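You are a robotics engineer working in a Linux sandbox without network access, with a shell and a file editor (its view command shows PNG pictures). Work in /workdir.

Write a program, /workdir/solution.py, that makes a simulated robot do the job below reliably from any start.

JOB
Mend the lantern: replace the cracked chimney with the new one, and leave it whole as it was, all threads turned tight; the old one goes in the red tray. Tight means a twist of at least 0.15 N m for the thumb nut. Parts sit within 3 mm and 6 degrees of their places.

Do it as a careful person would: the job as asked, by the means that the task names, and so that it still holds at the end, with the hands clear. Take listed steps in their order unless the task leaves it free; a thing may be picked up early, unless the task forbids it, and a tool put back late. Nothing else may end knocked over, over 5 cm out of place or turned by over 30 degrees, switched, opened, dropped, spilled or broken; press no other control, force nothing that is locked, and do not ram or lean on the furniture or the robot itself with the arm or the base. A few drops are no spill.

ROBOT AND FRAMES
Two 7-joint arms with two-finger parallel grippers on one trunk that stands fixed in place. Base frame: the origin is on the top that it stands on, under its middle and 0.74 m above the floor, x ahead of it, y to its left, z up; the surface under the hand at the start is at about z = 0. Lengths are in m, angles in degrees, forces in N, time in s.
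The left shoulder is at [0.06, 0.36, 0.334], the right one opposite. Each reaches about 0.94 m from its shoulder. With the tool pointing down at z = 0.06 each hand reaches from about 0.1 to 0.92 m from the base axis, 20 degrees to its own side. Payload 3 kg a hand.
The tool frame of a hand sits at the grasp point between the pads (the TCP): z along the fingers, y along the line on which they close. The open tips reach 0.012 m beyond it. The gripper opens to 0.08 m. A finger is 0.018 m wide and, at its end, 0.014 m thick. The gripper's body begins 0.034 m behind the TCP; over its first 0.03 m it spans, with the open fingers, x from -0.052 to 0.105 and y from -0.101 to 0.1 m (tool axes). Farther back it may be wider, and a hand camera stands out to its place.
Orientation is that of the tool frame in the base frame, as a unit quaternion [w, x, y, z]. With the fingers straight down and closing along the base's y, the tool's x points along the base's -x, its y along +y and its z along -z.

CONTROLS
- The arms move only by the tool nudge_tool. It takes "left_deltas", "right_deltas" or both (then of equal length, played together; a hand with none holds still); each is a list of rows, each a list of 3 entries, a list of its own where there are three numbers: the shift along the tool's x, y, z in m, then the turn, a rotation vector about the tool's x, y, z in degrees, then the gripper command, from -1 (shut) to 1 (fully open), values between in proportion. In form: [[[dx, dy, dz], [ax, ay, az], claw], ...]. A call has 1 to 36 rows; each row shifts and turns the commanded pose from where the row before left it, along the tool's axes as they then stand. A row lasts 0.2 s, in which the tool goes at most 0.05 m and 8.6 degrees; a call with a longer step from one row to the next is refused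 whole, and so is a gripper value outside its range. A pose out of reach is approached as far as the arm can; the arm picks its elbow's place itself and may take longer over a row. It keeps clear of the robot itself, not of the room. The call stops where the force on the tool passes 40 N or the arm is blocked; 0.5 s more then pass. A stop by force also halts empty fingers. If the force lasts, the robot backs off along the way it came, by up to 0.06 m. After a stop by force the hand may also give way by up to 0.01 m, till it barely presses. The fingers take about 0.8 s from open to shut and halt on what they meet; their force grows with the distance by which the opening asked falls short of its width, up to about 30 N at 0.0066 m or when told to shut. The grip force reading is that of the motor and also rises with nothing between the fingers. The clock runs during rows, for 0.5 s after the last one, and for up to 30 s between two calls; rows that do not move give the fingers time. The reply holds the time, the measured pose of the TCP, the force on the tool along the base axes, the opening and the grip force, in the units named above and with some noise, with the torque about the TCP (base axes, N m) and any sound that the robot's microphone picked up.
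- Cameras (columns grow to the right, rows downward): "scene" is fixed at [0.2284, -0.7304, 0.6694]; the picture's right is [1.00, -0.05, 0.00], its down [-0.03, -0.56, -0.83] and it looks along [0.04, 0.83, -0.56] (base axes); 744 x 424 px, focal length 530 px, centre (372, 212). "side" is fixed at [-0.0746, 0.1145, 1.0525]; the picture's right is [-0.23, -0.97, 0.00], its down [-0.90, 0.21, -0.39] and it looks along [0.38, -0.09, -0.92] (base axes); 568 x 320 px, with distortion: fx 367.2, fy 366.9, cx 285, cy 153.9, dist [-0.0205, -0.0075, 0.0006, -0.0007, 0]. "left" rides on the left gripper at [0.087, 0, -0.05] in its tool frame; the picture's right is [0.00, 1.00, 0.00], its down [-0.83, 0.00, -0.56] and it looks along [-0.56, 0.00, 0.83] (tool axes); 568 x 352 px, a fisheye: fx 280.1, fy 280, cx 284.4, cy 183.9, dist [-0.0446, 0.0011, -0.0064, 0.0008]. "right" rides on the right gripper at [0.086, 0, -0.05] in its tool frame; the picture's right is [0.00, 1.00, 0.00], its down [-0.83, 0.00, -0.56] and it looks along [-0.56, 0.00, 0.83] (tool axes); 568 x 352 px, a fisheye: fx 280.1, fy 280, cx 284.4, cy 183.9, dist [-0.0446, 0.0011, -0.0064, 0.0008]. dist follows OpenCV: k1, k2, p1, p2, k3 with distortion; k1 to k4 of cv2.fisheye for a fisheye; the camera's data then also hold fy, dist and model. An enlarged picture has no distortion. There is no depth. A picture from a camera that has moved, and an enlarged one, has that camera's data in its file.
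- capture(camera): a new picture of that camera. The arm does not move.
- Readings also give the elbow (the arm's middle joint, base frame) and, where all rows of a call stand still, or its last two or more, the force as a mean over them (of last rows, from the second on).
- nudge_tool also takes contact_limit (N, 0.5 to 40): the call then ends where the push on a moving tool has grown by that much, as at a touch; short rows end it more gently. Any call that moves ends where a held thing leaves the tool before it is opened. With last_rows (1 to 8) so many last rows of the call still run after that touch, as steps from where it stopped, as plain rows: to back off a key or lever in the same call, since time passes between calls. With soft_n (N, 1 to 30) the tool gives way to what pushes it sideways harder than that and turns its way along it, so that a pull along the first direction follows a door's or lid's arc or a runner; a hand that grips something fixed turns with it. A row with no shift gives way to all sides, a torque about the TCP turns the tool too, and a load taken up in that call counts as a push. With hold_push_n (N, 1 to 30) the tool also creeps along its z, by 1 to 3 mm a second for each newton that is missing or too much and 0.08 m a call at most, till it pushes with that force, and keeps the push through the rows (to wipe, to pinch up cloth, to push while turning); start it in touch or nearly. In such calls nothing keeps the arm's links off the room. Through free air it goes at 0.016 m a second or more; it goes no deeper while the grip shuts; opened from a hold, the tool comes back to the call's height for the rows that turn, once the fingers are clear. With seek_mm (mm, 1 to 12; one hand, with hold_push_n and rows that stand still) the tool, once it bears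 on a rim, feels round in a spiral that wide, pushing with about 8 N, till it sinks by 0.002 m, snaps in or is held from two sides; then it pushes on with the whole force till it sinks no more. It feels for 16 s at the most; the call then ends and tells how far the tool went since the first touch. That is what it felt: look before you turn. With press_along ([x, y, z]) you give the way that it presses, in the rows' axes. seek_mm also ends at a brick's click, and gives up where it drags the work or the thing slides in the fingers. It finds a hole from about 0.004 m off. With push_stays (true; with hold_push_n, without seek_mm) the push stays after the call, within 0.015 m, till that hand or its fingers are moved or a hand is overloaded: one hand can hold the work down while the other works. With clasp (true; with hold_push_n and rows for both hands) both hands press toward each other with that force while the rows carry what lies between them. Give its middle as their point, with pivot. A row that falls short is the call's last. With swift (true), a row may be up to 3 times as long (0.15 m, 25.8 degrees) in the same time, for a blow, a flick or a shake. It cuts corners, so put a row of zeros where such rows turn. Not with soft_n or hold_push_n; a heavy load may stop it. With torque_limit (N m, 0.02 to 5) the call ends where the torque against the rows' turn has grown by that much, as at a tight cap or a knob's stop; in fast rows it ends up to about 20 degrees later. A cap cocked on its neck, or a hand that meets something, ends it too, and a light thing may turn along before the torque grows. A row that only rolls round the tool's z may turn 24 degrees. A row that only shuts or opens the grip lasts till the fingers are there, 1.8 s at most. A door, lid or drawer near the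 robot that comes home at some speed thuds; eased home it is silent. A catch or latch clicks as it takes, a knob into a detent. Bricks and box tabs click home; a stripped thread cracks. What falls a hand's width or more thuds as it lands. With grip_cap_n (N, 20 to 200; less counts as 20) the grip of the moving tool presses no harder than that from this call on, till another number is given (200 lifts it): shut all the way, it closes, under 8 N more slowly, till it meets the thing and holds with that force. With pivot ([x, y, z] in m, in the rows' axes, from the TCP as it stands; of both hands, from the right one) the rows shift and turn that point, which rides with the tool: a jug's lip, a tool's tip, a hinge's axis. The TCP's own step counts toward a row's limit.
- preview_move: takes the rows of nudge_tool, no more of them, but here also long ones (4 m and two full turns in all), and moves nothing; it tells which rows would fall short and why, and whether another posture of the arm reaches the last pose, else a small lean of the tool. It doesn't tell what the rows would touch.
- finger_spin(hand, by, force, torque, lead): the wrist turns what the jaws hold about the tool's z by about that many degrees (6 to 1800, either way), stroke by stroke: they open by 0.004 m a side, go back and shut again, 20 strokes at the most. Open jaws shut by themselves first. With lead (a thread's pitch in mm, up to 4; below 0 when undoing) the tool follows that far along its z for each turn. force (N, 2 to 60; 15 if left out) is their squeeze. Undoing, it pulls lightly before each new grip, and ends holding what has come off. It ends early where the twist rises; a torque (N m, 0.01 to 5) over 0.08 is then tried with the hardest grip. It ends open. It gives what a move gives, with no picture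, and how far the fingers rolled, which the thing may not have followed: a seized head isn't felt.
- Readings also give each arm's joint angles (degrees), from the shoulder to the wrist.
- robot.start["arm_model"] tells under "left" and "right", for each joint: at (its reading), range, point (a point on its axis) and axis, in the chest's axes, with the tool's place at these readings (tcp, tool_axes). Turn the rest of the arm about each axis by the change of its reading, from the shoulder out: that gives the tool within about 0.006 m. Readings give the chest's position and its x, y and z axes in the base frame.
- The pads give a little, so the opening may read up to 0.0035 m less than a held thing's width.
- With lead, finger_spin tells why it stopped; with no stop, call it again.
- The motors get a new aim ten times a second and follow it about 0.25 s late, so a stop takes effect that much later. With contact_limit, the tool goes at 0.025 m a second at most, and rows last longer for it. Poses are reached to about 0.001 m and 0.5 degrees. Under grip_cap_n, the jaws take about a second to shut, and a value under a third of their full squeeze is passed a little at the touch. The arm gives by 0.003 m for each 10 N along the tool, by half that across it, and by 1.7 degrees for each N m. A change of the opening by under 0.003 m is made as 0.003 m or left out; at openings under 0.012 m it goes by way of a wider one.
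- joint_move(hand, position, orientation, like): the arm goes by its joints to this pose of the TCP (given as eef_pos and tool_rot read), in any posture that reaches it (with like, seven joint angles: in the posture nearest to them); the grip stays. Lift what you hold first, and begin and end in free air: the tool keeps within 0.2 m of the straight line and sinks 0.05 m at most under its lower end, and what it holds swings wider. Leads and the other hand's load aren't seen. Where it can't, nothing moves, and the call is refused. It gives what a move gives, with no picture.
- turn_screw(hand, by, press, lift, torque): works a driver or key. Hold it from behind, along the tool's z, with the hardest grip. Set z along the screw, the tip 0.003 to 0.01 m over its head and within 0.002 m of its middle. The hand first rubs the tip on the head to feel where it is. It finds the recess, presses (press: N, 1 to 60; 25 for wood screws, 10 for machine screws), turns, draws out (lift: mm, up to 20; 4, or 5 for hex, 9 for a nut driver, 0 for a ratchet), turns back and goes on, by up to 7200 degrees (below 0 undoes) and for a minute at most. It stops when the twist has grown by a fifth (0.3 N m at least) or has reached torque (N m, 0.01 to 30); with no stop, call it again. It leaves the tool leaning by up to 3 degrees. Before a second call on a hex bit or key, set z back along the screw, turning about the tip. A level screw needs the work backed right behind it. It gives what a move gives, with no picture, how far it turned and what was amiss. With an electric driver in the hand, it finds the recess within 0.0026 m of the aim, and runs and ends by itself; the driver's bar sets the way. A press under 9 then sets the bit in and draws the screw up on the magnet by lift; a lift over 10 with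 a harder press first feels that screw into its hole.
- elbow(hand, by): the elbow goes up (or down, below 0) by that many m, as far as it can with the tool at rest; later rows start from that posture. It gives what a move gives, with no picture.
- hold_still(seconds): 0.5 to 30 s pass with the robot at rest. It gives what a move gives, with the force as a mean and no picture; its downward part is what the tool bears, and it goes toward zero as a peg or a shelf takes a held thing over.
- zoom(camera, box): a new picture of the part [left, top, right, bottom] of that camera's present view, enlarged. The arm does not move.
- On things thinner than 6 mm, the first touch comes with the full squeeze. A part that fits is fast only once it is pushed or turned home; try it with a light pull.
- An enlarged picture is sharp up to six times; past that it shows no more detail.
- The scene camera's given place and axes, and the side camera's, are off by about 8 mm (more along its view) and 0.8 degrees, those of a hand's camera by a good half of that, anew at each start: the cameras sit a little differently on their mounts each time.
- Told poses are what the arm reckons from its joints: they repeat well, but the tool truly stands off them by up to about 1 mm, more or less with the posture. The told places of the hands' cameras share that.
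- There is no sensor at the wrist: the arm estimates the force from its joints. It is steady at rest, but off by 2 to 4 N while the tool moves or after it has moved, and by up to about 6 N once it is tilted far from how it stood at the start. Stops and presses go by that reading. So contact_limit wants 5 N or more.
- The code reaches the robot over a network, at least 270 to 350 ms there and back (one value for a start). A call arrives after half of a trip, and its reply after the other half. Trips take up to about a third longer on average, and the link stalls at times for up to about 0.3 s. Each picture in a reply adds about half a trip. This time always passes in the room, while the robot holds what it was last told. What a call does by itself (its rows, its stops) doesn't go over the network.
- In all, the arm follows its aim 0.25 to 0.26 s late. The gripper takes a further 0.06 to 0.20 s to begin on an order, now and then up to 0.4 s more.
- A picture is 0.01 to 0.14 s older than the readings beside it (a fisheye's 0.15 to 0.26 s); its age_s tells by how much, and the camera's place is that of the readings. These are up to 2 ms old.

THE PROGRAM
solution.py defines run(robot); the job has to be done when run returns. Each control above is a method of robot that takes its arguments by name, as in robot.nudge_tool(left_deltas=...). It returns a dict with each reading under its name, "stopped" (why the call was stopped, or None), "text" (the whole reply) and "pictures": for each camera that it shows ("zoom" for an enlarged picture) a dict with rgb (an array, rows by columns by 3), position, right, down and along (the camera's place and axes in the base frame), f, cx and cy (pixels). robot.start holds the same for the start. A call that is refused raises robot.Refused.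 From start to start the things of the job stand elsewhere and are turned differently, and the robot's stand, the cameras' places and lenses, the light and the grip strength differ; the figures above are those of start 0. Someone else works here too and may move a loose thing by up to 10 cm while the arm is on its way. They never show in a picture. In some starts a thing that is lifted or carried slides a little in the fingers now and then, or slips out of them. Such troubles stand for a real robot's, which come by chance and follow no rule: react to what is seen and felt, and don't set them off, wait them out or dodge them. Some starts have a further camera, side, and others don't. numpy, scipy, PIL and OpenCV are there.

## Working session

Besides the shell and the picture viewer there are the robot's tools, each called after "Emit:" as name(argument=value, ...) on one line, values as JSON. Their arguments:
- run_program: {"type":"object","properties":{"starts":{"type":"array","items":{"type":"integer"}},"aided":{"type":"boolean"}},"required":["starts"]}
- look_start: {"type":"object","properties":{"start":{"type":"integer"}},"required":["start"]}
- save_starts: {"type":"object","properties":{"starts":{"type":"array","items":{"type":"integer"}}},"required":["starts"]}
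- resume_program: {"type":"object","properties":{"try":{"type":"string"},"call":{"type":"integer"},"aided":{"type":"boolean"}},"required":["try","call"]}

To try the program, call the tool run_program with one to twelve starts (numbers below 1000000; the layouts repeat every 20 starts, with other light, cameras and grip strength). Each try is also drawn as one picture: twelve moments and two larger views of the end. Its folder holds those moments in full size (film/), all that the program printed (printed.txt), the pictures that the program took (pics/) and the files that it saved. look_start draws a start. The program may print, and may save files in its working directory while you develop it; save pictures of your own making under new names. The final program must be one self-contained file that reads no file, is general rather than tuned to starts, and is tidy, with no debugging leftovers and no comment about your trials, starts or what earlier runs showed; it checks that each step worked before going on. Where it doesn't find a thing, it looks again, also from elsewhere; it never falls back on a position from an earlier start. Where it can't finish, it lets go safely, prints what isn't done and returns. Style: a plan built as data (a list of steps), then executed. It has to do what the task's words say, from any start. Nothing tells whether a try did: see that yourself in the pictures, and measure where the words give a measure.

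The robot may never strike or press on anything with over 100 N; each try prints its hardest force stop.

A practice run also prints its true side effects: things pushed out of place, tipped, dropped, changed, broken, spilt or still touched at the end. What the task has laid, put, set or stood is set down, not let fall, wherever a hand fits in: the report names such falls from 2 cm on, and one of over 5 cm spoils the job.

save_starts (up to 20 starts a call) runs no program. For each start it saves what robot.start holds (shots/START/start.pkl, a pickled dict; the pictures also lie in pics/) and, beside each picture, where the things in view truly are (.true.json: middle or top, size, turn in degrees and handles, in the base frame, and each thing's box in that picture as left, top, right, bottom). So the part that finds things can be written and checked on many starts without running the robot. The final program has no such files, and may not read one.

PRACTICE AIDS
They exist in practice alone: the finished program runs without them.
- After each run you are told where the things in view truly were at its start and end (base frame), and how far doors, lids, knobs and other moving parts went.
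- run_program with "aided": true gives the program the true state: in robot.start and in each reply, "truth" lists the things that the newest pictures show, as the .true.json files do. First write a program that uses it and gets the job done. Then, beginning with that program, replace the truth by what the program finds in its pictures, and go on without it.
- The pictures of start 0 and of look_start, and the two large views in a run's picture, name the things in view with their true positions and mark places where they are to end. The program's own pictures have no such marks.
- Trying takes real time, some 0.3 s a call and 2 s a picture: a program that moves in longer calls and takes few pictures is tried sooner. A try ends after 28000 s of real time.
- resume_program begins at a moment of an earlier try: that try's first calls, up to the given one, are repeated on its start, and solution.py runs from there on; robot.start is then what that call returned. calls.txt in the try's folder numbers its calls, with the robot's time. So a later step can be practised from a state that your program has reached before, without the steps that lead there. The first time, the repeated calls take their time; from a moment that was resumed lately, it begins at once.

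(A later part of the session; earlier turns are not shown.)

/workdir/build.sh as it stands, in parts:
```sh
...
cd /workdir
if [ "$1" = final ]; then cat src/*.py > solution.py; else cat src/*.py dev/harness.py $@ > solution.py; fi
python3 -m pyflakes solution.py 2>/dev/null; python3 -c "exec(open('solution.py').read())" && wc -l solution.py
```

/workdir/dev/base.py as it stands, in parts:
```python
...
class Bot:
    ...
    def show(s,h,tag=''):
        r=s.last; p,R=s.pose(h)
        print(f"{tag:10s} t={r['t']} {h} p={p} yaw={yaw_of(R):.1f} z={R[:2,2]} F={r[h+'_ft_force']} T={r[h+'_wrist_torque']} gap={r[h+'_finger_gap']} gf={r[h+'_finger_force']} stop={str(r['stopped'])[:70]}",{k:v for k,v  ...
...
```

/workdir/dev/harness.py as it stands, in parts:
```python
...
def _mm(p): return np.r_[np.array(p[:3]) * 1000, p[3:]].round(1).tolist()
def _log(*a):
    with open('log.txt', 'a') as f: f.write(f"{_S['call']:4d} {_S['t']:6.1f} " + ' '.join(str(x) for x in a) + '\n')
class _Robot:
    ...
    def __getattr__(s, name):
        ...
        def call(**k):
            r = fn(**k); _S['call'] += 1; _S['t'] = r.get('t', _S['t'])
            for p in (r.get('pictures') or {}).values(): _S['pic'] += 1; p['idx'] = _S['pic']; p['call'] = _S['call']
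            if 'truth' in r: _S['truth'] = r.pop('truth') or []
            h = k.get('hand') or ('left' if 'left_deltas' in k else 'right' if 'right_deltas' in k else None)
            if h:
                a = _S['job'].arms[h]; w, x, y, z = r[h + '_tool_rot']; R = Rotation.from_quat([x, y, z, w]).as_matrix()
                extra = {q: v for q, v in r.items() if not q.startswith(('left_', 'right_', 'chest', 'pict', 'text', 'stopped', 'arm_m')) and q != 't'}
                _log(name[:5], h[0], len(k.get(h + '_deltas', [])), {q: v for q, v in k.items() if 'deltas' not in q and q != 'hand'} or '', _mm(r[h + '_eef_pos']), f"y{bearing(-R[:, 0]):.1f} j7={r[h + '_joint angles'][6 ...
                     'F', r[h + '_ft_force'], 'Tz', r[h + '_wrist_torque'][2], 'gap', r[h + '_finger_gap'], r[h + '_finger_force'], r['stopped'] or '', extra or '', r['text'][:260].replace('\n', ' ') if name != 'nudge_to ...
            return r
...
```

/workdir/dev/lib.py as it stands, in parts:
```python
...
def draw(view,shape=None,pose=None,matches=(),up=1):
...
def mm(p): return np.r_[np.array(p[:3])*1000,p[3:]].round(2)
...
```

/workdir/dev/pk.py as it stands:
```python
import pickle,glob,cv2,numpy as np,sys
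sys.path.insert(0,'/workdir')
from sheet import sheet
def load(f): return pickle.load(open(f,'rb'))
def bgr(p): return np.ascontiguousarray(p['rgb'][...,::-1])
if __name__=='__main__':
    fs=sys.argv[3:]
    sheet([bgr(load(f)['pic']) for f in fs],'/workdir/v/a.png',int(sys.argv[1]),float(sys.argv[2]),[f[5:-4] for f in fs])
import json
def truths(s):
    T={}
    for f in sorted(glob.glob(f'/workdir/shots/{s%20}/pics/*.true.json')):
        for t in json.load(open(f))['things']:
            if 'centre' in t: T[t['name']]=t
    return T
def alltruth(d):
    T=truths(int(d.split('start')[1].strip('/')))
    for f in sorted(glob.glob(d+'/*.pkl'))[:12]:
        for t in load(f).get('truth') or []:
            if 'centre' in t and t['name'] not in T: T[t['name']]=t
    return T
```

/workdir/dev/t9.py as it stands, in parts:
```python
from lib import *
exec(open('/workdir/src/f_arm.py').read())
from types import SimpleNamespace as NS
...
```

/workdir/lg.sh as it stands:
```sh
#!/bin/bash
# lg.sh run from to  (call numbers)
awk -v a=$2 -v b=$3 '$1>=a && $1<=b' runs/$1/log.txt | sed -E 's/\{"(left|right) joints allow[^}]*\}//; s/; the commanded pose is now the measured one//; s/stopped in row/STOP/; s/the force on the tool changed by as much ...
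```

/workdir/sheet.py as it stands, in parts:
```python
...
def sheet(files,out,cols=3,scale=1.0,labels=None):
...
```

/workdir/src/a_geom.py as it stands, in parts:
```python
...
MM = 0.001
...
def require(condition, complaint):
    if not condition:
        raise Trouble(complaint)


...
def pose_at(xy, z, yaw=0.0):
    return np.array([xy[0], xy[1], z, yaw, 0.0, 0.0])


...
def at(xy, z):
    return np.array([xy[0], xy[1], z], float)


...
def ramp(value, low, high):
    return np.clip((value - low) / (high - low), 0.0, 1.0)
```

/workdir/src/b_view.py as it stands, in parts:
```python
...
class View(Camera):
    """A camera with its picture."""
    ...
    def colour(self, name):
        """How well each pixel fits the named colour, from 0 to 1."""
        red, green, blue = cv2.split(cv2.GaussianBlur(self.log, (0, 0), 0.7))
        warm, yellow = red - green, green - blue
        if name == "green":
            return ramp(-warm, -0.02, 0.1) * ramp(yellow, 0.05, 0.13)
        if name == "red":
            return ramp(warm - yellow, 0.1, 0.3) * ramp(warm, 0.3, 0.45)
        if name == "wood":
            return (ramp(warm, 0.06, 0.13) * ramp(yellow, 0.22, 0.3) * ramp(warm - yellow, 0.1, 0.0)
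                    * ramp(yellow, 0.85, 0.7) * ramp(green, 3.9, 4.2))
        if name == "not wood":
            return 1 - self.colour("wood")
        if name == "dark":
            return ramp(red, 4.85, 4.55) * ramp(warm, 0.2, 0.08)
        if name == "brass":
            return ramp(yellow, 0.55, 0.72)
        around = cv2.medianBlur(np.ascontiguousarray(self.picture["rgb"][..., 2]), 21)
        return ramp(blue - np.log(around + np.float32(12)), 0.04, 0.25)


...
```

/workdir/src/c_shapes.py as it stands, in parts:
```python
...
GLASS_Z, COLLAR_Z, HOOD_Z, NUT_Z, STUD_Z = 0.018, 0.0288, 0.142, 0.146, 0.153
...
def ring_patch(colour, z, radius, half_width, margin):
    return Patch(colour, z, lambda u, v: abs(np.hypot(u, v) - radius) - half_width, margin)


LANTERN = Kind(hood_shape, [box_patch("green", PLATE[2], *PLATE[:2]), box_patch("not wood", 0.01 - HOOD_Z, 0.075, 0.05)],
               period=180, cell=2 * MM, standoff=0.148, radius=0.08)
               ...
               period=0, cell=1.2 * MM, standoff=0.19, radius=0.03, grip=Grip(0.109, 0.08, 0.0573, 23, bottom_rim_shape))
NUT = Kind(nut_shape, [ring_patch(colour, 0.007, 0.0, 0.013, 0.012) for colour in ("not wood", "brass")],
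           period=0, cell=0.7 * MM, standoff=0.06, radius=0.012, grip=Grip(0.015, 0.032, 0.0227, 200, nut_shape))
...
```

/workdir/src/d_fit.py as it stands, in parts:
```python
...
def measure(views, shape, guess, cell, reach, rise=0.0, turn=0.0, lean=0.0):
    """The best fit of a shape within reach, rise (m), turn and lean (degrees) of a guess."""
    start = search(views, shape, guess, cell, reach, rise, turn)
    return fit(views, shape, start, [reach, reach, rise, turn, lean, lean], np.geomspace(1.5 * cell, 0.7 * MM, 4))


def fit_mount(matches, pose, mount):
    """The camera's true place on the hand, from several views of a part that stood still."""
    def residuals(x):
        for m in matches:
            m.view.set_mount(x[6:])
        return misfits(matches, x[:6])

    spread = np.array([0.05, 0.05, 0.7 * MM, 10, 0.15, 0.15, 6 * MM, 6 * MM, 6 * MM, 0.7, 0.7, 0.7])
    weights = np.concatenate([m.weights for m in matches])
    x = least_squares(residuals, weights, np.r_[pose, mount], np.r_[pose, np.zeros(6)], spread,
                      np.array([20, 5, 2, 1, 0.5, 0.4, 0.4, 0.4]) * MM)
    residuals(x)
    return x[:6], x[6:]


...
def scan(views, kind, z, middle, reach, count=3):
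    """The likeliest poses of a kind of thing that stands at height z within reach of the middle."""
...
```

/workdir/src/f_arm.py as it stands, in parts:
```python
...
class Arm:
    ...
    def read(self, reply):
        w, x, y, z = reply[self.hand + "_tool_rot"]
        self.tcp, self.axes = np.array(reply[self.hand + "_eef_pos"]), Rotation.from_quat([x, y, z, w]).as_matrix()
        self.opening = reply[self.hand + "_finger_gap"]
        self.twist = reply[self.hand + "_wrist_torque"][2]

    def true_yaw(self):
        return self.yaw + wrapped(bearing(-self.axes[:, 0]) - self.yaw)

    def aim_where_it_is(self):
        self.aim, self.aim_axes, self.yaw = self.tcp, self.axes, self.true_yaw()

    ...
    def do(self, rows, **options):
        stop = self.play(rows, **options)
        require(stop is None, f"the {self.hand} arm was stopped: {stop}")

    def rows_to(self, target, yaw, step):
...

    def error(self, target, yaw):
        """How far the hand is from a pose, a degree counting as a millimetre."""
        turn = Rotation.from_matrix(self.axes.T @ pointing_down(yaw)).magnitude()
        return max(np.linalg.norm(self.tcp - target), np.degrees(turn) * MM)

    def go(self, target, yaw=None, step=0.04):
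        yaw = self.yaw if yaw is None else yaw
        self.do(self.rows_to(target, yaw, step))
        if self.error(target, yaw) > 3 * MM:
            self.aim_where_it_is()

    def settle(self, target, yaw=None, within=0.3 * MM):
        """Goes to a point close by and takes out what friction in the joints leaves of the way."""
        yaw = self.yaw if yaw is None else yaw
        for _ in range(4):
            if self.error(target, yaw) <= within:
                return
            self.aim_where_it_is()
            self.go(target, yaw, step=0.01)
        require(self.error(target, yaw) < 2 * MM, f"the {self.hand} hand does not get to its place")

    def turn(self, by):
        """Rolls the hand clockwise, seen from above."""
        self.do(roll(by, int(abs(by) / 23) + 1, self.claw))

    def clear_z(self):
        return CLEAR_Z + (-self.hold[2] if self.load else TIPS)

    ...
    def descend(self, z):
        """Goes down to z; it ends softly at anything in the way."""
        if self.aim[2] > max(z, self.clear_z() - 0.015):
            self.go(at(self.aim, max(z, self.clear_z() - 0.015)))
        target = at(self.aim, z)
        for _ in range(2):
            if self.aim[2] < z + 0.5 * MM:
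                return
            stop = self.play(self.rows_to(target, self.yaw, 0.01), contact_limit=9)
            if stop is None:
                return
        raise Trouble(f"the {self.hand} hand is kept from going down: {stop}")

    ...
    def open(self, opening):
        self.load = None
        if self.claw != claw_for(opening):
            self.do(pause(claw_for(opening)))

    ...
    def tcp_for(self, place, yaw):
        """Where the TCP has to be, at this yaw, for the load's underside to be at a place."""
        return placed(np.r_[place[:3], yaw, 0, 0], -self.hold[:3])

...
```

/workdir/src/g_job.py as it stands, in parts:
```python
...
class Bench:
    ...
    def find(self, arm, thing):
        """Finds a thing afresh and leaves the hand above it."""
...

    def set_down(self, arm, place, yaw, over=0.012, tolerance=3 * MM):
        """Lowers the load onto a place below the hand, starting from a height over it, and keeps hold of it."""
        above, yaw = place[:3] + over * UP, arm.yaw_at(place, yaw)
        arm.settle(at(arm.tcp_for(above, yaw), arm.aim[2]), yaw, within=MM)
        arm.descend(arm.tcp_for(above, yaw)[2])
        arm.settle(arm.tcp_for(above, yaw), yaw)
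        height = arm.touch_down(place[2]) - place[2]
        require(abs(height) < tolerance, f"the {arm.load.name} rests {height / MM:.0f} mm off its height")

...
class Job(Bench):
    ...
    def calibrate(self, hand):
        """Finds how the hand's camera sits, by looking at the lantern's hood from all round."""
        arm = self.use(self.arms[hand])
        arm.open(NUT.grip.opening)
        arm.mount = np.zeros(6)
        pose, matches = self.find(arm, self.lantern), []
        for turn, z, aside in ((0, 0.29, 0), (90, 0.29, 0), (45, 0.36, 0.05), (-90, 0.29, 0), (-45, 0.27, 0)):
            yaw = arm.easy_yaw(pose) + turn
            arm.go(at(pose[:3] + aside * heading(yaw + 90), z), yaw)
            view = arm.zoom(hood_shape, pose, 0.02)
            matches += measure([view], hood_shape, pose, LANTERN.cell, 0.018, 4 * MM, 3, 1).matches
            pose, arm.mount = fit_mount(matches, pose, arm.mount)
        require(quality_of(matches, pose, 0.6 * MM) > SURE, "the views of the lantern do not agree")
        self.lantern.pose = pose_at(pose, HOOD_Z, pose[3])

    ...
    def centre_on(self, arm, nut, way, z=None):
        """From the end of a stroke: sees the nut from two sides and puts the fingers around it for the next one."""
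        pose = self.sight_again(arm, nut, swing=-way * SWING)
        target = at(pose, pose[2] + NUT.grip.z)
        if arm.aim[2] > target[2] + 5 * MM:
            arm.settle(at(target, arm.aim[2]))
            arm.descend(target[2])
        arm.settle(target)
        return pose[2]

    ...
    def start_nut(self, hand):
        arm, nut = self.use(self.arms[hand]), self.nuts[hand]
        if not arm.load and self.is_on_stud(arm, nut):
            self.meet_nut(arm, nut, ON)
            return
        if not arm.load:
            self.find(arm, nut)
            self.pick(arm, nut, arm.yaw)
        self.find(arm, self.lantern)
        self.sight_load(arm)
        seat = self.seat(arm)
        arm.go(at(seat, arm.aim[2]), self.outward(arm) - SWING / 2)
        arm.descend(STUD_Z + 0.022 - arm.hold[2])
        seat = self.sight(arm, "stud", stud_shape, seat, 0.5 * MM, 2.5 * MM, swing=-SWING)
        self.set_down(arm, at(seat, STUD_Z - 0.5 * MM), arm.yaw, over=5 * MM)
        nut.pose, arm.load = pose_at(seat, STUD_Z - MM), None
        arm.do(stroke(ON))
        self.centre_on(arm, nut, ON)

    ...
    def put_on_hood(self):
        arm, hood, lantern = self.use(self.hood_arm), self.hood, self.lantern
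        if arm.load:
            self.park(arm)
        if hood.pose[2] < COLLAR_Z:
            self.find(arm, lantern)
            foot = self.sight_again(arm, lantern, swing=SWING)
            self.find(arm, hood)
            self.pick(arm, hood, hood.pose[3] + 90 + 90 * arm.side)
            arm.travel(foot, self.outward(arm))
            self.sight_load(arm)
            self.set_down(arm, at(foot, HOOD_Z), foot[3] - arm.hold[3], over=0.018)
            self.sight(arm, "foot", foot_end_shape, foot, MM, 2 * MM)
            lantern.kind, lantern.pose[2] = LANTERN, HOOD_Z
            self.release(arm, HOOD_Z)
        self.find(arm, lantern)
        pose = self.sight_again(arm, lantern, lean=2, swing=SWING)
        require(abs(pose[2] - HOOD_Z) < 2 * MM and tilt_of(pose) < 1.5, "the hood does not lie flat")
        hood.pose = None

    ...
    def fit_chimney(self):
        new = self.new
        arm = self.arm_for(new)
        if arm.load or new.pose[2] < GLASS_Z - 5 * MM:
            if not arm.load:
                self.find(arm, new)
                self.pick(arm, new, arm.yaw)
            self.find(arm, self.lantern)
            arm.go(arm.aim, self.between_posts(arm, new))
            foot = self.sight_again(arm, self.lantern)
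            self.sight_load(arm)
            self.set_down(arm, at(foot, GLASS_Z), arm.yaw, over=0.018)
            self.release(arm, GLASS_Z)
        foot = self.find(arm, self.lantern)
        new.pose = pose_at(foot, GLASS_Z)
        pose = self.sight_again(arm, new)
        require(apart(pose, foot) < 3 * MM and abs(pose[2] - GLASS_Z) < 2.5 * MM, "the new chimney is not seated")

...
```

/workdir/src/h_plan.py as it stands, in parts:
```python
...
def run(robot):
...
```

View /workdir/v/a.png

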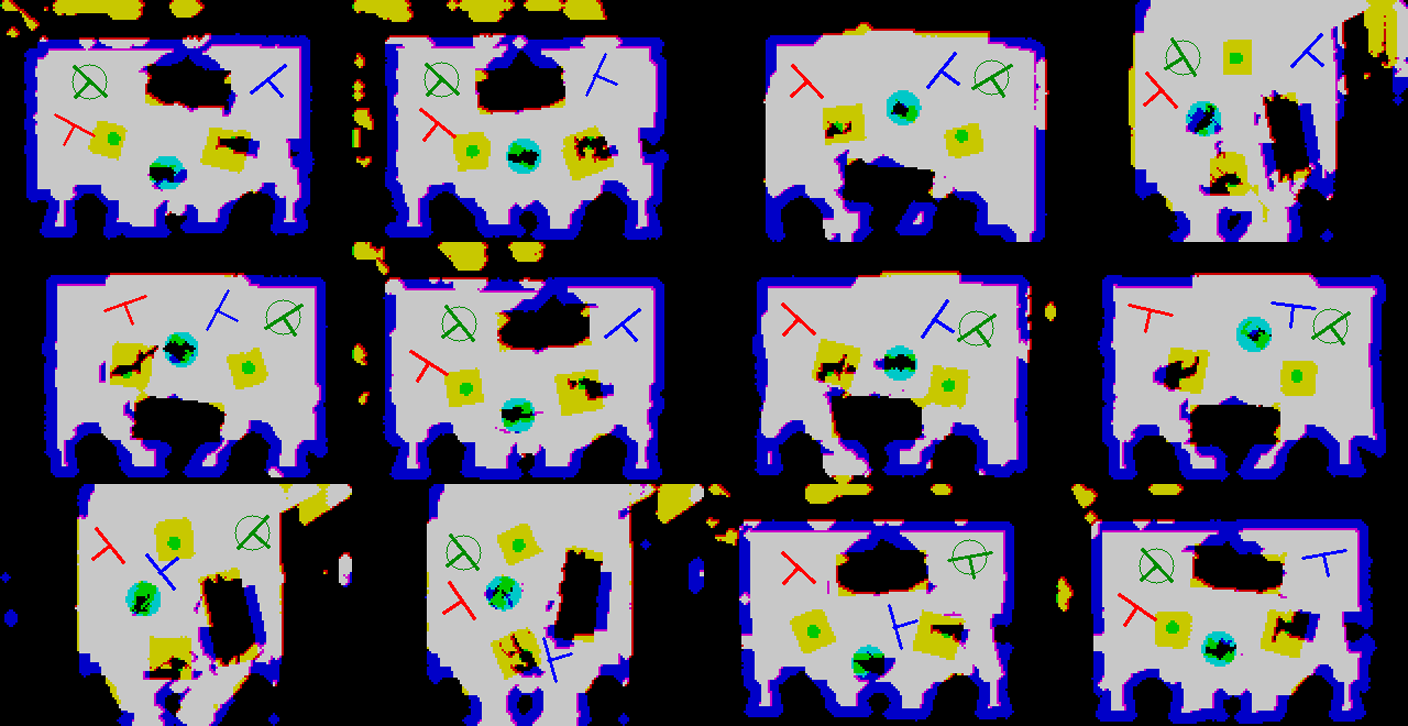

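```bash
cd /workdir && cat >> dev/lib.py <<'E'
def picture(run,idx):
    fs=[f for f in sorted(glob.glob(f'/workdir/runs/{run}/pics/*.png'),key=lambda f:int(os.path.basename(f).split('_')[0])) if '/000_' not in f]
    f=fs[idx-1]; j=json.load(open(f[:-4]+'.json'))
    p={k:(np.array(v) if isinstance(v,list) else v) for k,v in j.items()}; p['rgb']=cv2.imread(f)[...,::-1].copy(); return p
def fits_of(run): return load(f'/workdir/runs/{run}/fits.pkl')
def views_of(run,f): return [View(picture(run,i),f['mount']) for i in f['pics']]
E
cat > dev/show.py <<'E'
# show.py cols scale run idx... [run idx...]   (idx 'e' = last film frame, 'r' suffix = raw)
from lib import *
if os.path.exists('/workdir/v/a.png'): os.remove('/workdir/v/a.png')
ims=[];labs=[]
for a in sys.argv[3:]:
    if 'start' in a: run=a; F=fits_of(run); continue
    if a[0]=='f': ims.append(cv2.resize(cv2.imread(sorted(glob.glob(f'/workdir/runs/{run}/film/*'))[int(a[1:])]),(568,324))); labs.append(a); continue
    i=int(a.rstrip('r')); f=[f for f in F if i in f['pics'] and 'pose' in f]
    if f and a[-1]!='r':
        f=f[-1]; ims.append(draw(View(picture(run,i),f['mount']),globals()[f['shape']],f['pose'])); labs.append(f"{run[9:]} {i} {f['shape']} {f['q']:.2f}")
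    else: ims.append(bgr(picture(run,i))); labs.append(f'{run[9:]} {i}')
sheet(ims,'/workdir/v/a.png',int(sys.argv[1]),float(sys.argv[2]),labs)
E
cat runs/019_start21/pics/228_zoom.json | tr -d ' \n'; python3 dev/show.py 3 0.75 019_start21 43 46 48 49r 107 f-1
```

```text
{"position":[0.4768,-0.0225,0.3499],"right":[-0.4562,-0.8899,0.0001],"down":[-0.7358,0.3772,0.5625],"along":[-0.5005,0.2565,-0.8269],"f":508.3,"cx":287.8,"cy":426.1,"age_s":0.173}
```

View /workdir/v/a.png

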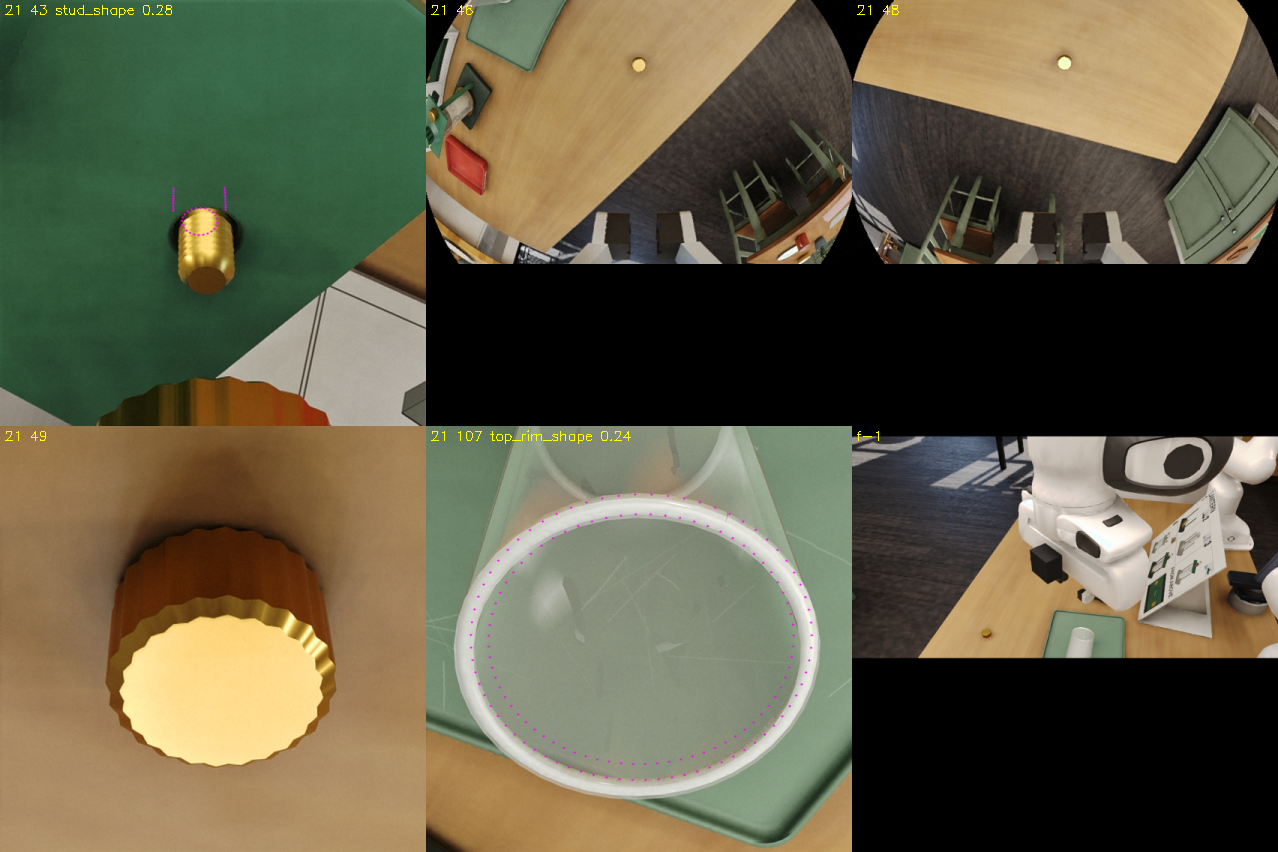

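```bash
cd /workdir && python3 - <<'E'
def sub(p,a,b):
    s=open(p).read(); assert a in s,(p,a); open(p,'w').write(s.replace(a,b))
sub('src/d_fit.py','''    """The camera's true place on the hand, from several views of a part that stood still."""''','''    """The camera's true place on the hand, from several views of a part that stood level at a known height."""''')
sub('src/g_job.py','''            matches += measure([view], hood_shape, pose, LANTERN.cell, 0.018, 4 * MM, 3, 1).matches
            pose, arm.mount = fit_mount(matches, pose, arm.mount)''','''            matches += measure([view], hood_shape, pose, LANTERN.cell, 0.018, 0.01, 3, 1).matches
            pose, arm.mount = fit_mount(matches, pose_at(pose, HOOD_Z, pose[3]), arm.mount)''')
sub('src/g_job.py','''        pose, matches = self.find(arm, self.lantern), []
''','''        self.lantern.pose[2] = HOOD_Z
        pose, matches = self.find(arm, self.lantern, 3), []
''')
sub('src/g_job.py','self.find(arm, self.lantern, 3)','self.find(arm, self.lantern)')
sub('src/b_view.py','''        if name == "brass":
            return ramp(yellow, 0.55, 0.72)
        around = cv2.medianBlur(np.ascontiguousarray(self.picture["rgb"][..., 2]), 21)
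        return ramp(blue - np.log(around + np.float32(12)), 0.04, 0.25)''','''        around = np.log(cv2.medianBlur(np.ascontiguousarray(self.picture["rgb"]), 21 if name == "pale" else 45) + np.float32(12))
        if name == "pale":
            return ramp(blue - around[..., 2], 0.04, 0.25)
        return ramp(np.abs(self.log - around).max(-1), 0.06, 0.2) * ramp(warm + yellow, 0.15, 0.3)''')
sub('src/c_shapes.py','''[ring_patch(colour, 0.007, 0.0, 0.013, 0.012) for colour in ("not wood", "brass")]''','''[ring_patch("brass", 0.007, 0.0, 0.013, 0.012)]''')
s=open('src/f_arm.py').read()
a=s.index('    def error(self'); b=s.index('    def turn(self')
s=s[:a]+'''    def go(self, target, yaw=None, step=0.04):
        self.do(self.rows_to(target, self.yaw if yaw is None else yaw, step))
        slant = np.degrees(Rotation.from_matrix(self.axes.T @ self.aim_axes).magnitude())
        if np.linalg.norm(self.tcp - self.aim) > 4 * MM or slant > 1.5:
            self.aim_where_it_is()

    def settle(self, target, yaw=None, within=0.5 * MM):
        """Goes to a point close by and takes out what friction in the joints leaves of the way."""
        yaw = self.yaw if yaw is None else yaw
        for _ in range(6):
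            miss, twist = target - self.tcp, yaw - self.true_yaw()
            if np.linalg.norm(miss * [1, 1, 0.5]) < within and abs(twist) < 0.7:
                return
            gain = 1.0 if np.linalg.norm(miss) > 2 * MM else 0.7
            self.go(self.aim + gain * miss, yaw if abs(twist) >= 0.7 else self.yaw, step=0.01)
        require(np.linalg.norm(target - self.tcp) < 2.5 * MM, f"the {self.hand} hand does not get to its place")

'''+s[b:]
open('src/f_arm.py','w').write(s)
sub('src/f_arm.py','''        if self.aim[2] > max(z, self.clear_z() - 0.015):
            self.go(at(self.aim, max(z, self.clear_z() - 0.015)))
        target = at(self.aim, z)
        for _ in range(2):
            if self.aim[2] < z + 0.5 * MM:
                return''','''        target = at(self.aim, z)
        if z > self.clear_z() - 0.025:
            return self.go(target)
        for _ in range(2):''')
sub('src/g_job.py','''        arm.settle(at(arm.tcp_for(above, yaw), arm.aim[2]), yaw, within=MM)
''','''        arm.go(at(arm.tcp_for(above, yaw), arm.aim[2]), yaw)
''')
sub('src/g_job.py','''        arm.settle(arm.tcp_for(above, yaw), yaw)
        height''','''        arm.settle(arm.tcp_for(above, yaw), yaw, within)
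        height''')
sub('src/g_job.py','over=0.012, tolerance=3 * MM):','over=0.01, within=2 * MM):')
sub('src/g_job.py','abs(height) < tolerance','abs(height) < 3 * MM')
sub('src/g_job.py','arm.yaw, over=5 * MM)','arm.yaw, 3 * MM, 0.4 * MM)')
sub('src/g_job.py','foot[3] - arm.hold[3], over=0.018)','foot[3] - arm.hold[3], 0.015, 0.4 * MM)')
sub('src/g_job.py','arm.yaw, over=0.018)','arm.yaw, 0.015, 0.5 * MM)')
sub('src/g_job.py','''            arm.settle(at(target, arm.aim[2]))
''','''            arm.go(at(target, arm.aim[2]))
''')
sub('dev/harness.py','''_log(name[:5], h[0], len(k.get(h + '_deltas', [])),''','''_log(name[:5], h[0], len(k.get(h + '_deltas', [])), ('d' + str(_mm(a.aim_axes @ k[h + '_deltas'][0][0]))) if len(k.get(h + '_deltas', [])) == 1 else '',''')
E
./build.sh; cd dev; cat > t10.py <<'E'
from lib import *
run='019_start21'; m=[f for f in fits_of(run) if f.get('hand')=='left'][-1]['mount']
for i in(46,47,48):
    print([(mm(p)[:2],round(s,2)) for p,s in scan([View(picture(run,i),m)],NUT,0,np.array([.69,.28]),.14)])
E
python3 t10.py; ../lg.sh 2>/dev/null; cd ..; ./lg.sh 019_start25 46 49;  ./lg.sh 019_start21 291 345 | grep -v " 1 \[" | head -50
```

```text
1274 solution.py
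[(array([687.5, 272.5]), np.float32(0.7)), (array([827.5, 332.5]), np.float32(0.13)), (array([827.5, 212.5]), np.float32(0.13))]
[(array([687.5, 272.5]), np.float32(0.71)), (array([827.5, 332.5]), np.float32(0.15)), (array([827.5, 275. ]), np.float32(0.13))]
[(array([685. , 272.5]), np.float32(0.46)), (array([827.5, 162.5]), np.float32(0.16)), (array([827.5, 317.5]), np.float32(0.14))]
 47 71.3 l 4 [524.5,124.9,165.5] y-63.8 j7=-31.5 F [-0.2,-0.7,1.6] Tz -0.05 gap 0.0324 0.0 
 48 71.3 FIT nut pics [17,18] q=0.19 [522.0,123.8,152.6,0.0] moved [-1.8,-0.6,1.2,0.0] err [-2.0,-0.2,6.6] 18 tilt 0.0
 48 71.3 TROUBLE the left hand's nut is not seen where it should be
 49 73.5 l 4 [524.0,124.4,302.1] y-63.6 j7=-37.6 F [1.0,0.6,0.5] Tz -0.03 gap 0.0324 0.1 
 291 511.0 r 4 [414.0,67.0,169.1] y29.9 j7=22.5 F [0.1,0.0,-0.2] Tz 0.19 gap 0.0325 0.0 
 292 511.0 FIT nut pics [78,79] q=0.88 [414.4,68.0,153.2,0.0] moved [0.5,0.6,-0.1,0.0] err [-0.6,-1.0,3.2] -76 tilt 0.0
 297 522.7 r 24 cap200 [414.5,67.9,168.5] y119.5 j7=-63.8 F [-1.0,-0.5,-0.3] Tz 0.05 gap 0.0325 0.0 
 299 524.9 r 4 [413.8,68.0,168.3] y29.4 j7=23.1 F [-0.4,1.2,0.2] Tz 0.09 gap 0.0325 0.1 
 300 524.9 FIT nut pics [80,81] q=0.95 [413.8,68.7,153.7,0.0] moved [-0.5,0.7] err [-1.2,-1.3,2.7] -76 tilt 0.0
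 305 536.4 r 24 cap200 [413.1,69.1,169.3] y119.7 j7=-63.4 F [-0.2,0.9,0.0] Tz -0.09 gap 0.0325 0.1 
 307 538.5 r 4 [413.2,69.6,169.8] y29.1 j7=24.2 F [0.0,0.2,-0.4] Tz 0.08 gap 0.0325 0.1 
 308 538.5 FIT nut pics [82,83] q=0.90 [414.0,68.7,154.2,0.0] moved [0.2,-0.0,-0.1,0.0] err [-1.0,-1.3,3.2] -76 tilt 0.0
 313 550.2 r 24 cap200 [414.3,68.2,169.0] y119.9 j7=-64.0 F [-0.7,-0.5,-1.0] Tz 0.03 gap 0.0325 0.1 
 315 552.3 r 4 [413.2,69.1,168.6] y29.5 j7=23.5 F [-0.6,0.1,0.2] Tz 0.06 gap 0.0325 0.1 
 316 552.3 FIT nut pics [84,85] q=0.87 [413.8,68.5,154.8,0.0] moved [-0.1,-0.2,0.1,0.0] err [-0.2,-1.5,2.8] -76 tilt 0.0
 321 563.8 r 24 cap200 [413.1,68.6,169.9] y119.7 j7=-63.5 F [0.0,0.4,0.3] Tz 0.19 gap 0.0328 0.1 
 323 566.0 r 4 [413.5,69.0,170.0] y29.4 j7=23.5 F [0.6,0.6,0.5] Tz -0.01 gap 0.0328 0.0 
 324 566.0 FIT nut pics [86,87] q=0.85 [414.2,68.6,154.8,0.0] moved [0.3,0.1,-0.5,0.0] err [-0.8,-1.4,2.8] -79 tilt 0.0
 329 577.9 r 24 cap200 [414.0,67.8,169.9] y119.8 j7=-64.1 F [-0.2,-0.8,-0.4] Tz 0.04 gap 0.0316 0.0 
 331 580.2 r 4 [414.2,67.8,169.8] y29.7 j7=23.1 F [-0.8,1.0,-0.5] Tz 0.03 gap 0.0316 0.0 
 332 580.2 FIT nut pics [88,89] q=0.94 [414.4,68.7,154.7,0.0] moved [0.2,0.1,-0.5,0.0] err [-0.6,-1.3,2.7] -80 tilt 0.0
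 337 586.3 r 1 cap200 [415.2,68.6,170.1] y29.9 j7=22.8 F [0.3,3.2,-1.1] Tz -0.01 gap 0.0227 35.7 
 338 589.0 r 9 [415.1,67.8,194.5] y29.9 j7=22.3 F [-0.5,0.3,-1.8] Tz -0.03 gap 0.0227 36.3 
 339 589.0 FIT stud pics [90] q=1.00 [417.0,69.8,146.0,0.0] moved [2.6,1.1] err [0.6,-0.0,0.0] -74 tilt 0.0
 340 591.2 r 3 [414.2,67.4,305.9] y29.9 j7=20.7 F [-0.2,0.9,-0.4] Tz 0.18 gap 0.0227 35.7 
 341 593.7 r 8 [670.2,-71.4,305.9] y70.0 j7=-44.9 F [-0.6,0.6,0.6] Tz 0.07 gap 0.0227 36.0 
 342 593.7 FIT nut pics [91] q=0.88 [670.6,-71.8,289.8,40.1] moved [1.1,0.1,-0.8,0.0] err [-0.4,-0.8,2.8] -82 tilt 0.0
 345 607.9 r 27 cl9 [668.9,-70.0,27.6] y70.6 j7=-43.9 F [0.7,-0.9,-0.9] Tz 0.16 gap 0.0227 36.2 
```

Emit:
run_program(starts=[20,22,23,24,25,26,27,21], aided=true)

```text
start 20: the program ran to its end; ended at 721 s after 385 calls; force stops 0; side effects: none; picture: runs/020_start20/film.png
truly, at the start (base frame, m): lantern foot middle [0.21, 0.037, 0.077], turned -95.0 degrees; new chimney middle [0.341, -0.267, 0.067], turned -102.0 degrees; lantern hood middle [0.21, 0.037, 0.179], turned -95.0 degrees; thumb nut middle [0.214, 0.092, 0.153], turned -95.0 degrees; thumb nut middle [0.205, -0.019, 0.153], turned -95.0 degrees; cracked chimney middle [0.21, 0.037, 0.08], turned -95.0 degrees; red tray top [0.363, 0.279, 0.005], turned -105.0 degrees; lantern leaflet middle [0.595, -0.075, 0.133], turned -93.0 degrees; red tray middle [0.363, 0.279, 0.015], turned -105.0 degrees; spares tray middle [0.318, -0.231, 0.006], turned -102.0 degrees
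truly, at the end (base frame, m): lantern foot middle [0.208, 0.036, 0.077], turned -97.0 degrees; new chimney middle [0.448, -0.301, 0.035], turned -109.0 degrees; lantern hood middle [0.651, 0.381, 0.037], turned -28.0 degrees; thumb nut middle [0.439, -0.429, 0.007], turned -97.0 degrees; thumb nut middle [0.47, 0.45, 0.007], turned -165.0 degrees; cracked chimney middle [0.362, 0.279, 0.067], turned -95.0 degrees; red tray top [0.363, 0.279, 0.005], turned -105.0 degrees; blender speed dial middle [0.497, 0.8, 0.27], turned to 0.0 degrees (shut 0.0, open 120.0)
truly, parts that move: blender speed dial turns from 0 (shut) to 120 (open) degrees: 0 at the start, 0 to 0 on the way, 0 at the end
seat the new chimney in the lantern: the right arm was stopped: stopped in row 5 (right hand): the held thing left the tool; the commanded pose is now the measured one
seat the new chimney in the lantern: the new chimney is not to be found
seat the new chimney in the lantern: the new chimney is not to be found
seat the new chimney in the lantern: the new chimney is not to be found
seat the new chimney in the lantern: the new chimney is not to be found
Not done: seat the new chimney in the lantern; put the hood back on; start the first thumb nut on its stud; screw the first thumb nut down; turn the first thumb nut tight; start the second thumb nut on its stud; screw the second thumb nut down; turn the second thumb nut tight; take the hands clear.

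start 22: the program ran to its end; ended at 1243 s after 681 calls; force stops 2, the hardest at 40 N; side effects: none; picture: runs/020_start22/film.png
truly, at the start (base frame, m): lantern foot middle [0.575, -0.105, 0.077], turned 57.0 degrees; new chimney middle [0.396, 0.235, 0.067], turned 79.0 degrees; lantern hood middle [0.575, -0.105, 0.179], turned 57.0 degrees; thumb nut middle [0.545, -0.152, 0.153], turned 57.0 degrees; thumb nut middle [0.605, -0.058, 0.153], turned 57.0 degrees; cracked chimney middle [0.575, -0.105, 0.08], turned 57.0 degrees; red tray top [0.385, -0.3, 0.005], turned 87.0 degrees; spares tray middle [0.42, 0.2, 0.006], turned 79.0 degrees; red tray middle [0.385, -0.3, 0.015], turned 87.0 degrees
truly, at the end (base frame, m): lantern foot middle [0.577, -0.104, 0.077], turned 60.0 degrees; new chimney middle [0.577, -0.104, 0.08], turned 61.0 degrees; lantern hood middle [0.578, -0.105, 0.179], turned 60.0 degrees; thumb nut middle [0.549, -0.153, 0.153], turned -36.0 degrees; thumb nut middle [0.705, -0.318, 0.007], turned 80.0 degrees; cracked chimney middle [0.386, -0.3, 0.067], turned 22.0 degrees; red tray top [0.385, -0.3, 0.005], turned 87.0 degrees
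unscrew the second thumb nut and lay it aside: the right arm was stopped: stopped in row 9 (right hand): the held thing left the tool; the commanded pose is now the measured one
unscrew the second thumb nut and lay it aside: the right arm was stopped: stopped in row 6 (right hand): the held thing left the tool; the commanded pose is now the measured one
start the second thumb nut on its stud: the fingers did not close on the right hand's nut
start the second thumb nut on its stud: the right arm was stopped: stopped in row 1 (right hand): the force on the tool passed its limit at 40 N (the readings are from after the stop); the commanded pose is now the measured one
start the second thumb nut on its stud: the right hand does not get to its place
start the second thumb nut on its stud: the right hand is kept from going down: stopped in row 1 (right hand): the force on the tool changed by as much as was asked; the commanded pose now lies on the row's line, as far along as the tool got
start the second thumb nut on its stud: the right hand is kept from going down: stopped in row 1 (right hand): the force on the tool changed by as much as was asked; the commanded pose now lies on the row's line, as far along as the tool got
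Not done: start the second thumb nut on its stud; screw the second thumb nut down; turn the second thumb nut tight; take the hands clear.

start 23: the program ran to its end; ended at 384 s after 220 calls; force stops 0; side effects: none; picture: runs/020_start23/film.png
truly, at the start (base frame, m): lantern foot middle [0.329, 0.024, 0.077], turned -88.0 degrees; new chimney middle [0.362, -0.263, 0.067], turned -97.0 degrees; lantern hood middle [0.329, 0.024, 0.179], turned -88.0 degrees; thumb nut middle [0.327, 0.08, 0.153], turned -88.0 degrees; thumb nut middle [0.331, -0.032, 0.153], turned -88.0 degrees; cracked chimney middle [0.329, 0.024, 0.08], turned -88.0 degrees; red tray top [0.31, 0.281, 0.005], turned -70.0 degrees; lantern leaflet middle [0.609, -0.003, 0.133], turned -76.0 degrees; red tray middle [0.31, 0.281, 0.015], turned -70.0 degrees
truly, at the end (base frame, m): lantern foot middle [0.328, 0.023, 0.077], turned -87.0 degrees; new chimney middle [0.362, -0.263, 0.067], turned -97.0 degrees; lantern hood middle [0.328, 0.023, 0.179], turned -87.0 degrees; thumb nut middle [0.325, 0.079, 0.154], turned -85.0 degrees; thumb nut middle [0.61, 0.34, 0.007], turned 178.0 degrees; cracked chimney middle [0.328, 0.023, 0.08], turned -87.0 degrees; red tray top [0.31, 0.281, 0.005], turned -70.0 degrees
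unscrew the first thumb nut and lay it aside: the left hand's nut is not seen where it should be
unscrew the second thumb nut and lay it aside: the right hand's nut is not seen where it should be
unscrew the second thumb nut and lay it aside: the right hand's nut is not seen where it should be
unscrew the second thumb nut and lay it aside: the right hand's nut is not seen where it should be
unscrew the second thumb nut and lay it aside: the right hand's nut is not seen where it should be
unscrew the second thumb nut and lay it aside: the right hand's nut is not seen where it should be
Not done: unscrew the second thumb nut and lay it aside; take off the hood and lay it aside; stand the cracked chimney in the red tray; seat the new chimney in the lantern; put the hood back on; start the first thumb nut on its stud; screw the first thumb nut down; turn the first thumb nut tight; start the second thumb nut on its stud; screw the second thumb nut down; turn the second thumb nut tight; take the hands clear.

start 24: the program ran to its end; ended at 700 s after 387 calls; force stops 0; side effects: none; picture: runs/020_start24/film.png
truly, at the start (base frame, m): lantern foot middle [0.308, 0.038, 0.077], turned -119.0 degrees; new chimney middle [0.308, -0.207, 0.067], turned -92.0 degrees; lantern hood middle [0.308, 0.038, 0.179], turned -119.0 degrees; thumb nut middle [0.335, 0.087, 0.153], turned -119.0 degrees; thumb nut middle [0.281, -0.011, 0.153], turned -119.0 degrees; cracked chimney middle [0.308, 0.038, 0.08], turned -119.0 degrees; red tray top [0.277, 0.324, 0.005], turned -85.0 degrees; lantern leaflet middle [0.529, 0.047, 0.133], turned -82.0 degrees; red tray middle [0.277, 0.324, 0.015], turned -85.0 degrees
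truly, at the end (base frame, m): lantern foot middle [0.31, 0.039, 0.077], turned -116.0 degrees; new chimney middle [0.308, -0.207, 0.067], turned -92.0 degrees; lantern hood middle [0.42, 0.531, 0.037], turned -20.0 degrees; thumb nut middle [0.45, -0.331, 0.007], turned -86.0 degrees; thumb nut middle [0.57, 0.4, 0.007], turned -174.0 degrees; cracked chimney middle [0.651, 0.318, 0.062], turned 16.0 degrees; red tray top [0.277, 0.324, 0.005], turned -85.0 degrees
truly, parts that move: blender speed dial turns from 0 (shut) to 120 (open) degrees: 0 at the start, 0 to 0 on the way, 0 at the end
unscrew the first thumb nut and lay it aside: the left hand's nut is not seen where it should be
stand the cracked chimney in the red tray: the left hand does not get to its place
stand the cracked chimney in the red tray: the left hand does not get to its place
stand the cracked chimney in the red tray: the left hand does not get to its place
stand the cracked chimney in the red tray: the left hand does not get to its place
stand the cracked chimney in the red tray: the left hand does not get to its place
Not done: stand the cracked chimney in the red tray; seat the new chimney in the lantern; put the hood back on; start the first thumb nut on its stud; screw the first thumb nut down; turn the first thumb nut tight; start the second thumb nut on its stud; screw the second thumb nut down; turn the second thumb nut tight; take the hands clear.

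start 25: the program ran to its end; ended at 166 s after 104 calls; force stops 0; side effects: none; picture: runs/020_start25/film.png
truly, at the start (base frame, m): lantern foot middle [0.471, 0.141, 0.077], turned 162.0 degrees; new chimney middle [0.172, -0.012, 0.067], turned -180.0 degrees; lantern hood middle [0.471, 0.141, 0.179], turned 162.0 degrees; thumb nut middle [0.524, 0.124, 0.153], turned 162.0 degrees; thumb nut middle [0.417, 0.159, 0.153], turned 162.0 degrees; cracked chimney middle [0.471, 0.141, 0.08], turned 162.0 degrees; red tray top [0.727, 0.002, 0.005], turned -173.0 degrees; red tray middle [0.727, 0.002, 0.015], turned -173.0 degrees; lantern leaflet middle [0.383, -0.244, 0.133], turned -166.0 degrees
truly, at the end (base frame, m): lantern foot middle [0.471, 0.141, 0.077], turned 162.0 degrees; new chimney middle [0.172, -0.012, 0.067], turned -180.0 degrees; lantern hood middle [0.471, 0.141, 0.179], turned 162.0 degrees; thumb nut middle [0.524, 0.124, 0.155], turned -16.0 degrees; thumb nut middle [0.418, 0.158, 0.153], turned 162.0 degrees; cracked chimney middle [0.471, 0.141, 0.08], turned 162.0 degrees; red tray top [0.727, 0.002, 0.005], turned -173.0 degrees; lantern leaflet middle [0.383, -0.244, 0.133], turned -166.0 degrees
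unscrew the first thumb nut and lay it aside: the left hand's nut is not seen where it should be
unscrew the first thumb nut and lay it aside: the left hand's nut is not seen where it should be
unscrew the first thumb nut and lay it aside: the left hand's nut is not seen where it should be
unscrew the first thumb nut and lay it aside: the left hand's nut is not seen where it should be
unscrew the first thumb nut and lay it aside: the left hand's nut is not seen where it should be
Not done: unscrew the first thumb nut and lay it aside; calibrate the right hand's camera; unscrew the second thumb nut and lay it aside; take off the hood and lay it aside; stand the cracked chimney in the red tray; seat the new chimney in the lantern; put the hood back on; start the first thumb nut on its stud; screw the first thumb nut down; turn the first thumb nut tight; start the second thumb nut on its stud; screw the second thumb nut down; turn the second thumb nut tight; take the hands clear.

start 26: the program ran to its end; ended at 1361 s after 735 calls; force stops 0; side effects: none; picture: runs/020_start26/film.png
truly, at the start (base frame, m): lantern foot middle [0.499, 0.107, 0.077], turned 156.0 degrees; new chimney middle [0.212, 0.004, 0.067], turned -157.0 degrees; lantern hood middle [0.499, 0.107, 0.179], turned 156.0 degrees; thumb nut middle [0.551, 0.085, 0.153], turned 156.0 degrees; thumb nut middle [0.448, 0.13, 0.153], turned 156.0 degrees; cracked chimney middle [0.499, 0.107, 0.08], turned 156.0 degrees; red tray top [0.716, 0.038, 0.005], turned -156.0 degrees; lantern leaflet middle [0.491, -0.239, 0.133], turned 174.0 degrees; red tray middle [0.716, 0.038, 0.015], turned -156.0 degrees
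truly, at the end (base frame, m): lantern foot middle [0.49, 0.107, 0.077], turned 163.0 degrees; new chimney middle [0.49, 0.107, 0.08], turned -29.0 degrees; lantern hood middle [0.49, 0.106, 0.179], turned 163.0 degrees; thumb nut middle [0.544, 0.09, 0.153], turned 155.0 degrees; thumb nut middle [0.437, 0.124, 0.153], turned -116.0 degrees; cracked chimney middle [0.715, 0.037, 0.067], turned 75.0 degrees; red tray top [0.716, 0.038, 0.005], turned -156.0 degrees; lantern leaflet middle [0.491, -0.239, 0.133], turned 174.0 degrees
unscrew the second thumb nut and lay it aside: the right arm was stopped: stopped in row 9 (right hand): the held thing left the tool; the commanded pose is now the measured one
start the second thumb nut on its stud: the stud is not seen where it should be
The lantern is mended.

start 27: the program ran to its end; ended at 995 s after 512 calls; force stops 0; side effects: none; picture: runs/020_start27/film.png
truly, at the start (base frame, m): lantern foot middle [0.181, 0.045, 0.077], turned -89.0 degrees; new chimney middle [0.326, -0.31, 0.067], turned -105.0 degrees; lantern hood middle [0.181, 0.045, 0.179], turned -89.0 degrees; thumb nut middle [0.18, 0.101, 0.153], turned -89.0 degrees; thumb nut middle [0.182, -0.011, 0.153], turned -89.0 degrees; cracked chimney middle [0.181, 0.045, 0.08], turned -89.0 degrees; red tray top [0.323, 0.298, 0.005], turned -68.0 degrees; lantern leaflet middle [0.591, -0.017, 0.133], turned -86.0 degrees; blender jug middle [0.59, 0.775, 0.438], turned -90.0 degrees; spares tray middle [0.305, -0.273, 0.006], turned -105.0 degrees; blender plug middle [0.733, 0.72, 0.28], turned -90.0 degrees; blender speed dial middle [0.497, 0.8, 0.27], turned to 0.0 degrees (shut 0.0, open 120.0); red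 tray middle [0.323, 0.298, 0.015], turned -68.0 degrees
truly, at the end (base frame, m): lantern foot middle [0.184, 0.047, 0.077], turned -92.0 degrees; new chimney middle [0.184, 0.048, 0.08], turned 72.0 degrees; lantern hood middle [0.549, -0.389, 0.037], turned -138.0 degrees; thumb nut middle [0.35, -0.102, 0.007], turned -46.0 degrees; thumb nut middle [0.629, 0.33, 0.007], turned 178.0 degrees; cracked chimney middle [0.325, 0.296, 0.067], turned -23.0 degrees; red tray top [0.323, 0.298, 0.005], turned -68.0 degrees; blender jug middle [0.59, 0.775, 0.438], turned -90.0 degrees; blender speed dial middle [0.497, 0.8, 0.27], turned to 0.0 degrees (shut 0.0, open 120.0)
truly, parts that move: blender speed dial turns from 0 (shut) to 120 (open) degrees: 0 at the start, 0 to 0 on the way, 0 at the end
put the hood back on: the lantern is not seen where it should be
put the hood back on: the foot is not seen where it should be
put the hood back on: the foot is not seen where it should be
put the hood back on: the foot is not seen where it should be
put the hood back on: the hood rests 9 mm off its height
Not done: put the hood back on; start the first thumb nut on its stud; screw the first thumb nut down; turn the first thumb nut tight; start the second thumb nut on its stud; screw the second thumb nut down; turn the second thumb nut tight; take the hands clear.

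start 21: the program ran to its end; ended at 1370 s after 716 calls; force stops 0; side effects: none; picture: runs/020_start21/film.png
truly, at the start (base frame, m): lantern foot middle [0.403, 0.015, 0.077], turned 72.0 degrees; new chimney middle [0.4, 0.274, 0.067], turned 94.0 degrees; lantern hood middle [0.403, 0.015, 0.179], turned 72.0 degrees; thumb nut middle [0.385, -0.039, 0.153], turned 72.0 degrees; thumb nut middle [0.42, 0.068, 0.153], turned 72.0 degrees; cracked chimney middle [0.403, 0.015, 0.08], turned 72.0 degrees; red tray top [0.415, -0.243, 0.005], turned 91.0 degrees; red tray middle [0.415, -0.243, 0.015], turned 91.0 degrees; spares tray middle [0.432, 0.247, 0.006], turned 94.0 degrees; lantern leaflet middle [0.192, -0.058, 0.133], turned 85.0 degrees
truly, at the end (base frame, m): lantern foot middle [0.397, 0.016, 0.077], turned 77.0 degrees; new chimney middle [0.397, 0.015, 0.08], turned 15.0 degrees; lantern hood middle [0.397, 0.016, 0.179], turned 77.0 degrees; thumb nut middle [0.385, -0.038, 0.153], turned -61.0 degrees; thumb nut middle [0.409, 0.071, 0.153], turned 97.0 degrees; cracked chimney middle [0.415, -0.245, 0.067], turned 98.0 degrees; red tray top [0.415, -0.243, 0.005], turned 91.0 degrees
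take off the hood and lay it aside: the right arm was stopped: stopped in row 5 (right hand): the held thing left the tool; the commanded pose is now the measured one
start the second thumb nut on its stud: the stud is not seen where it should be
The lantern is mended.
```

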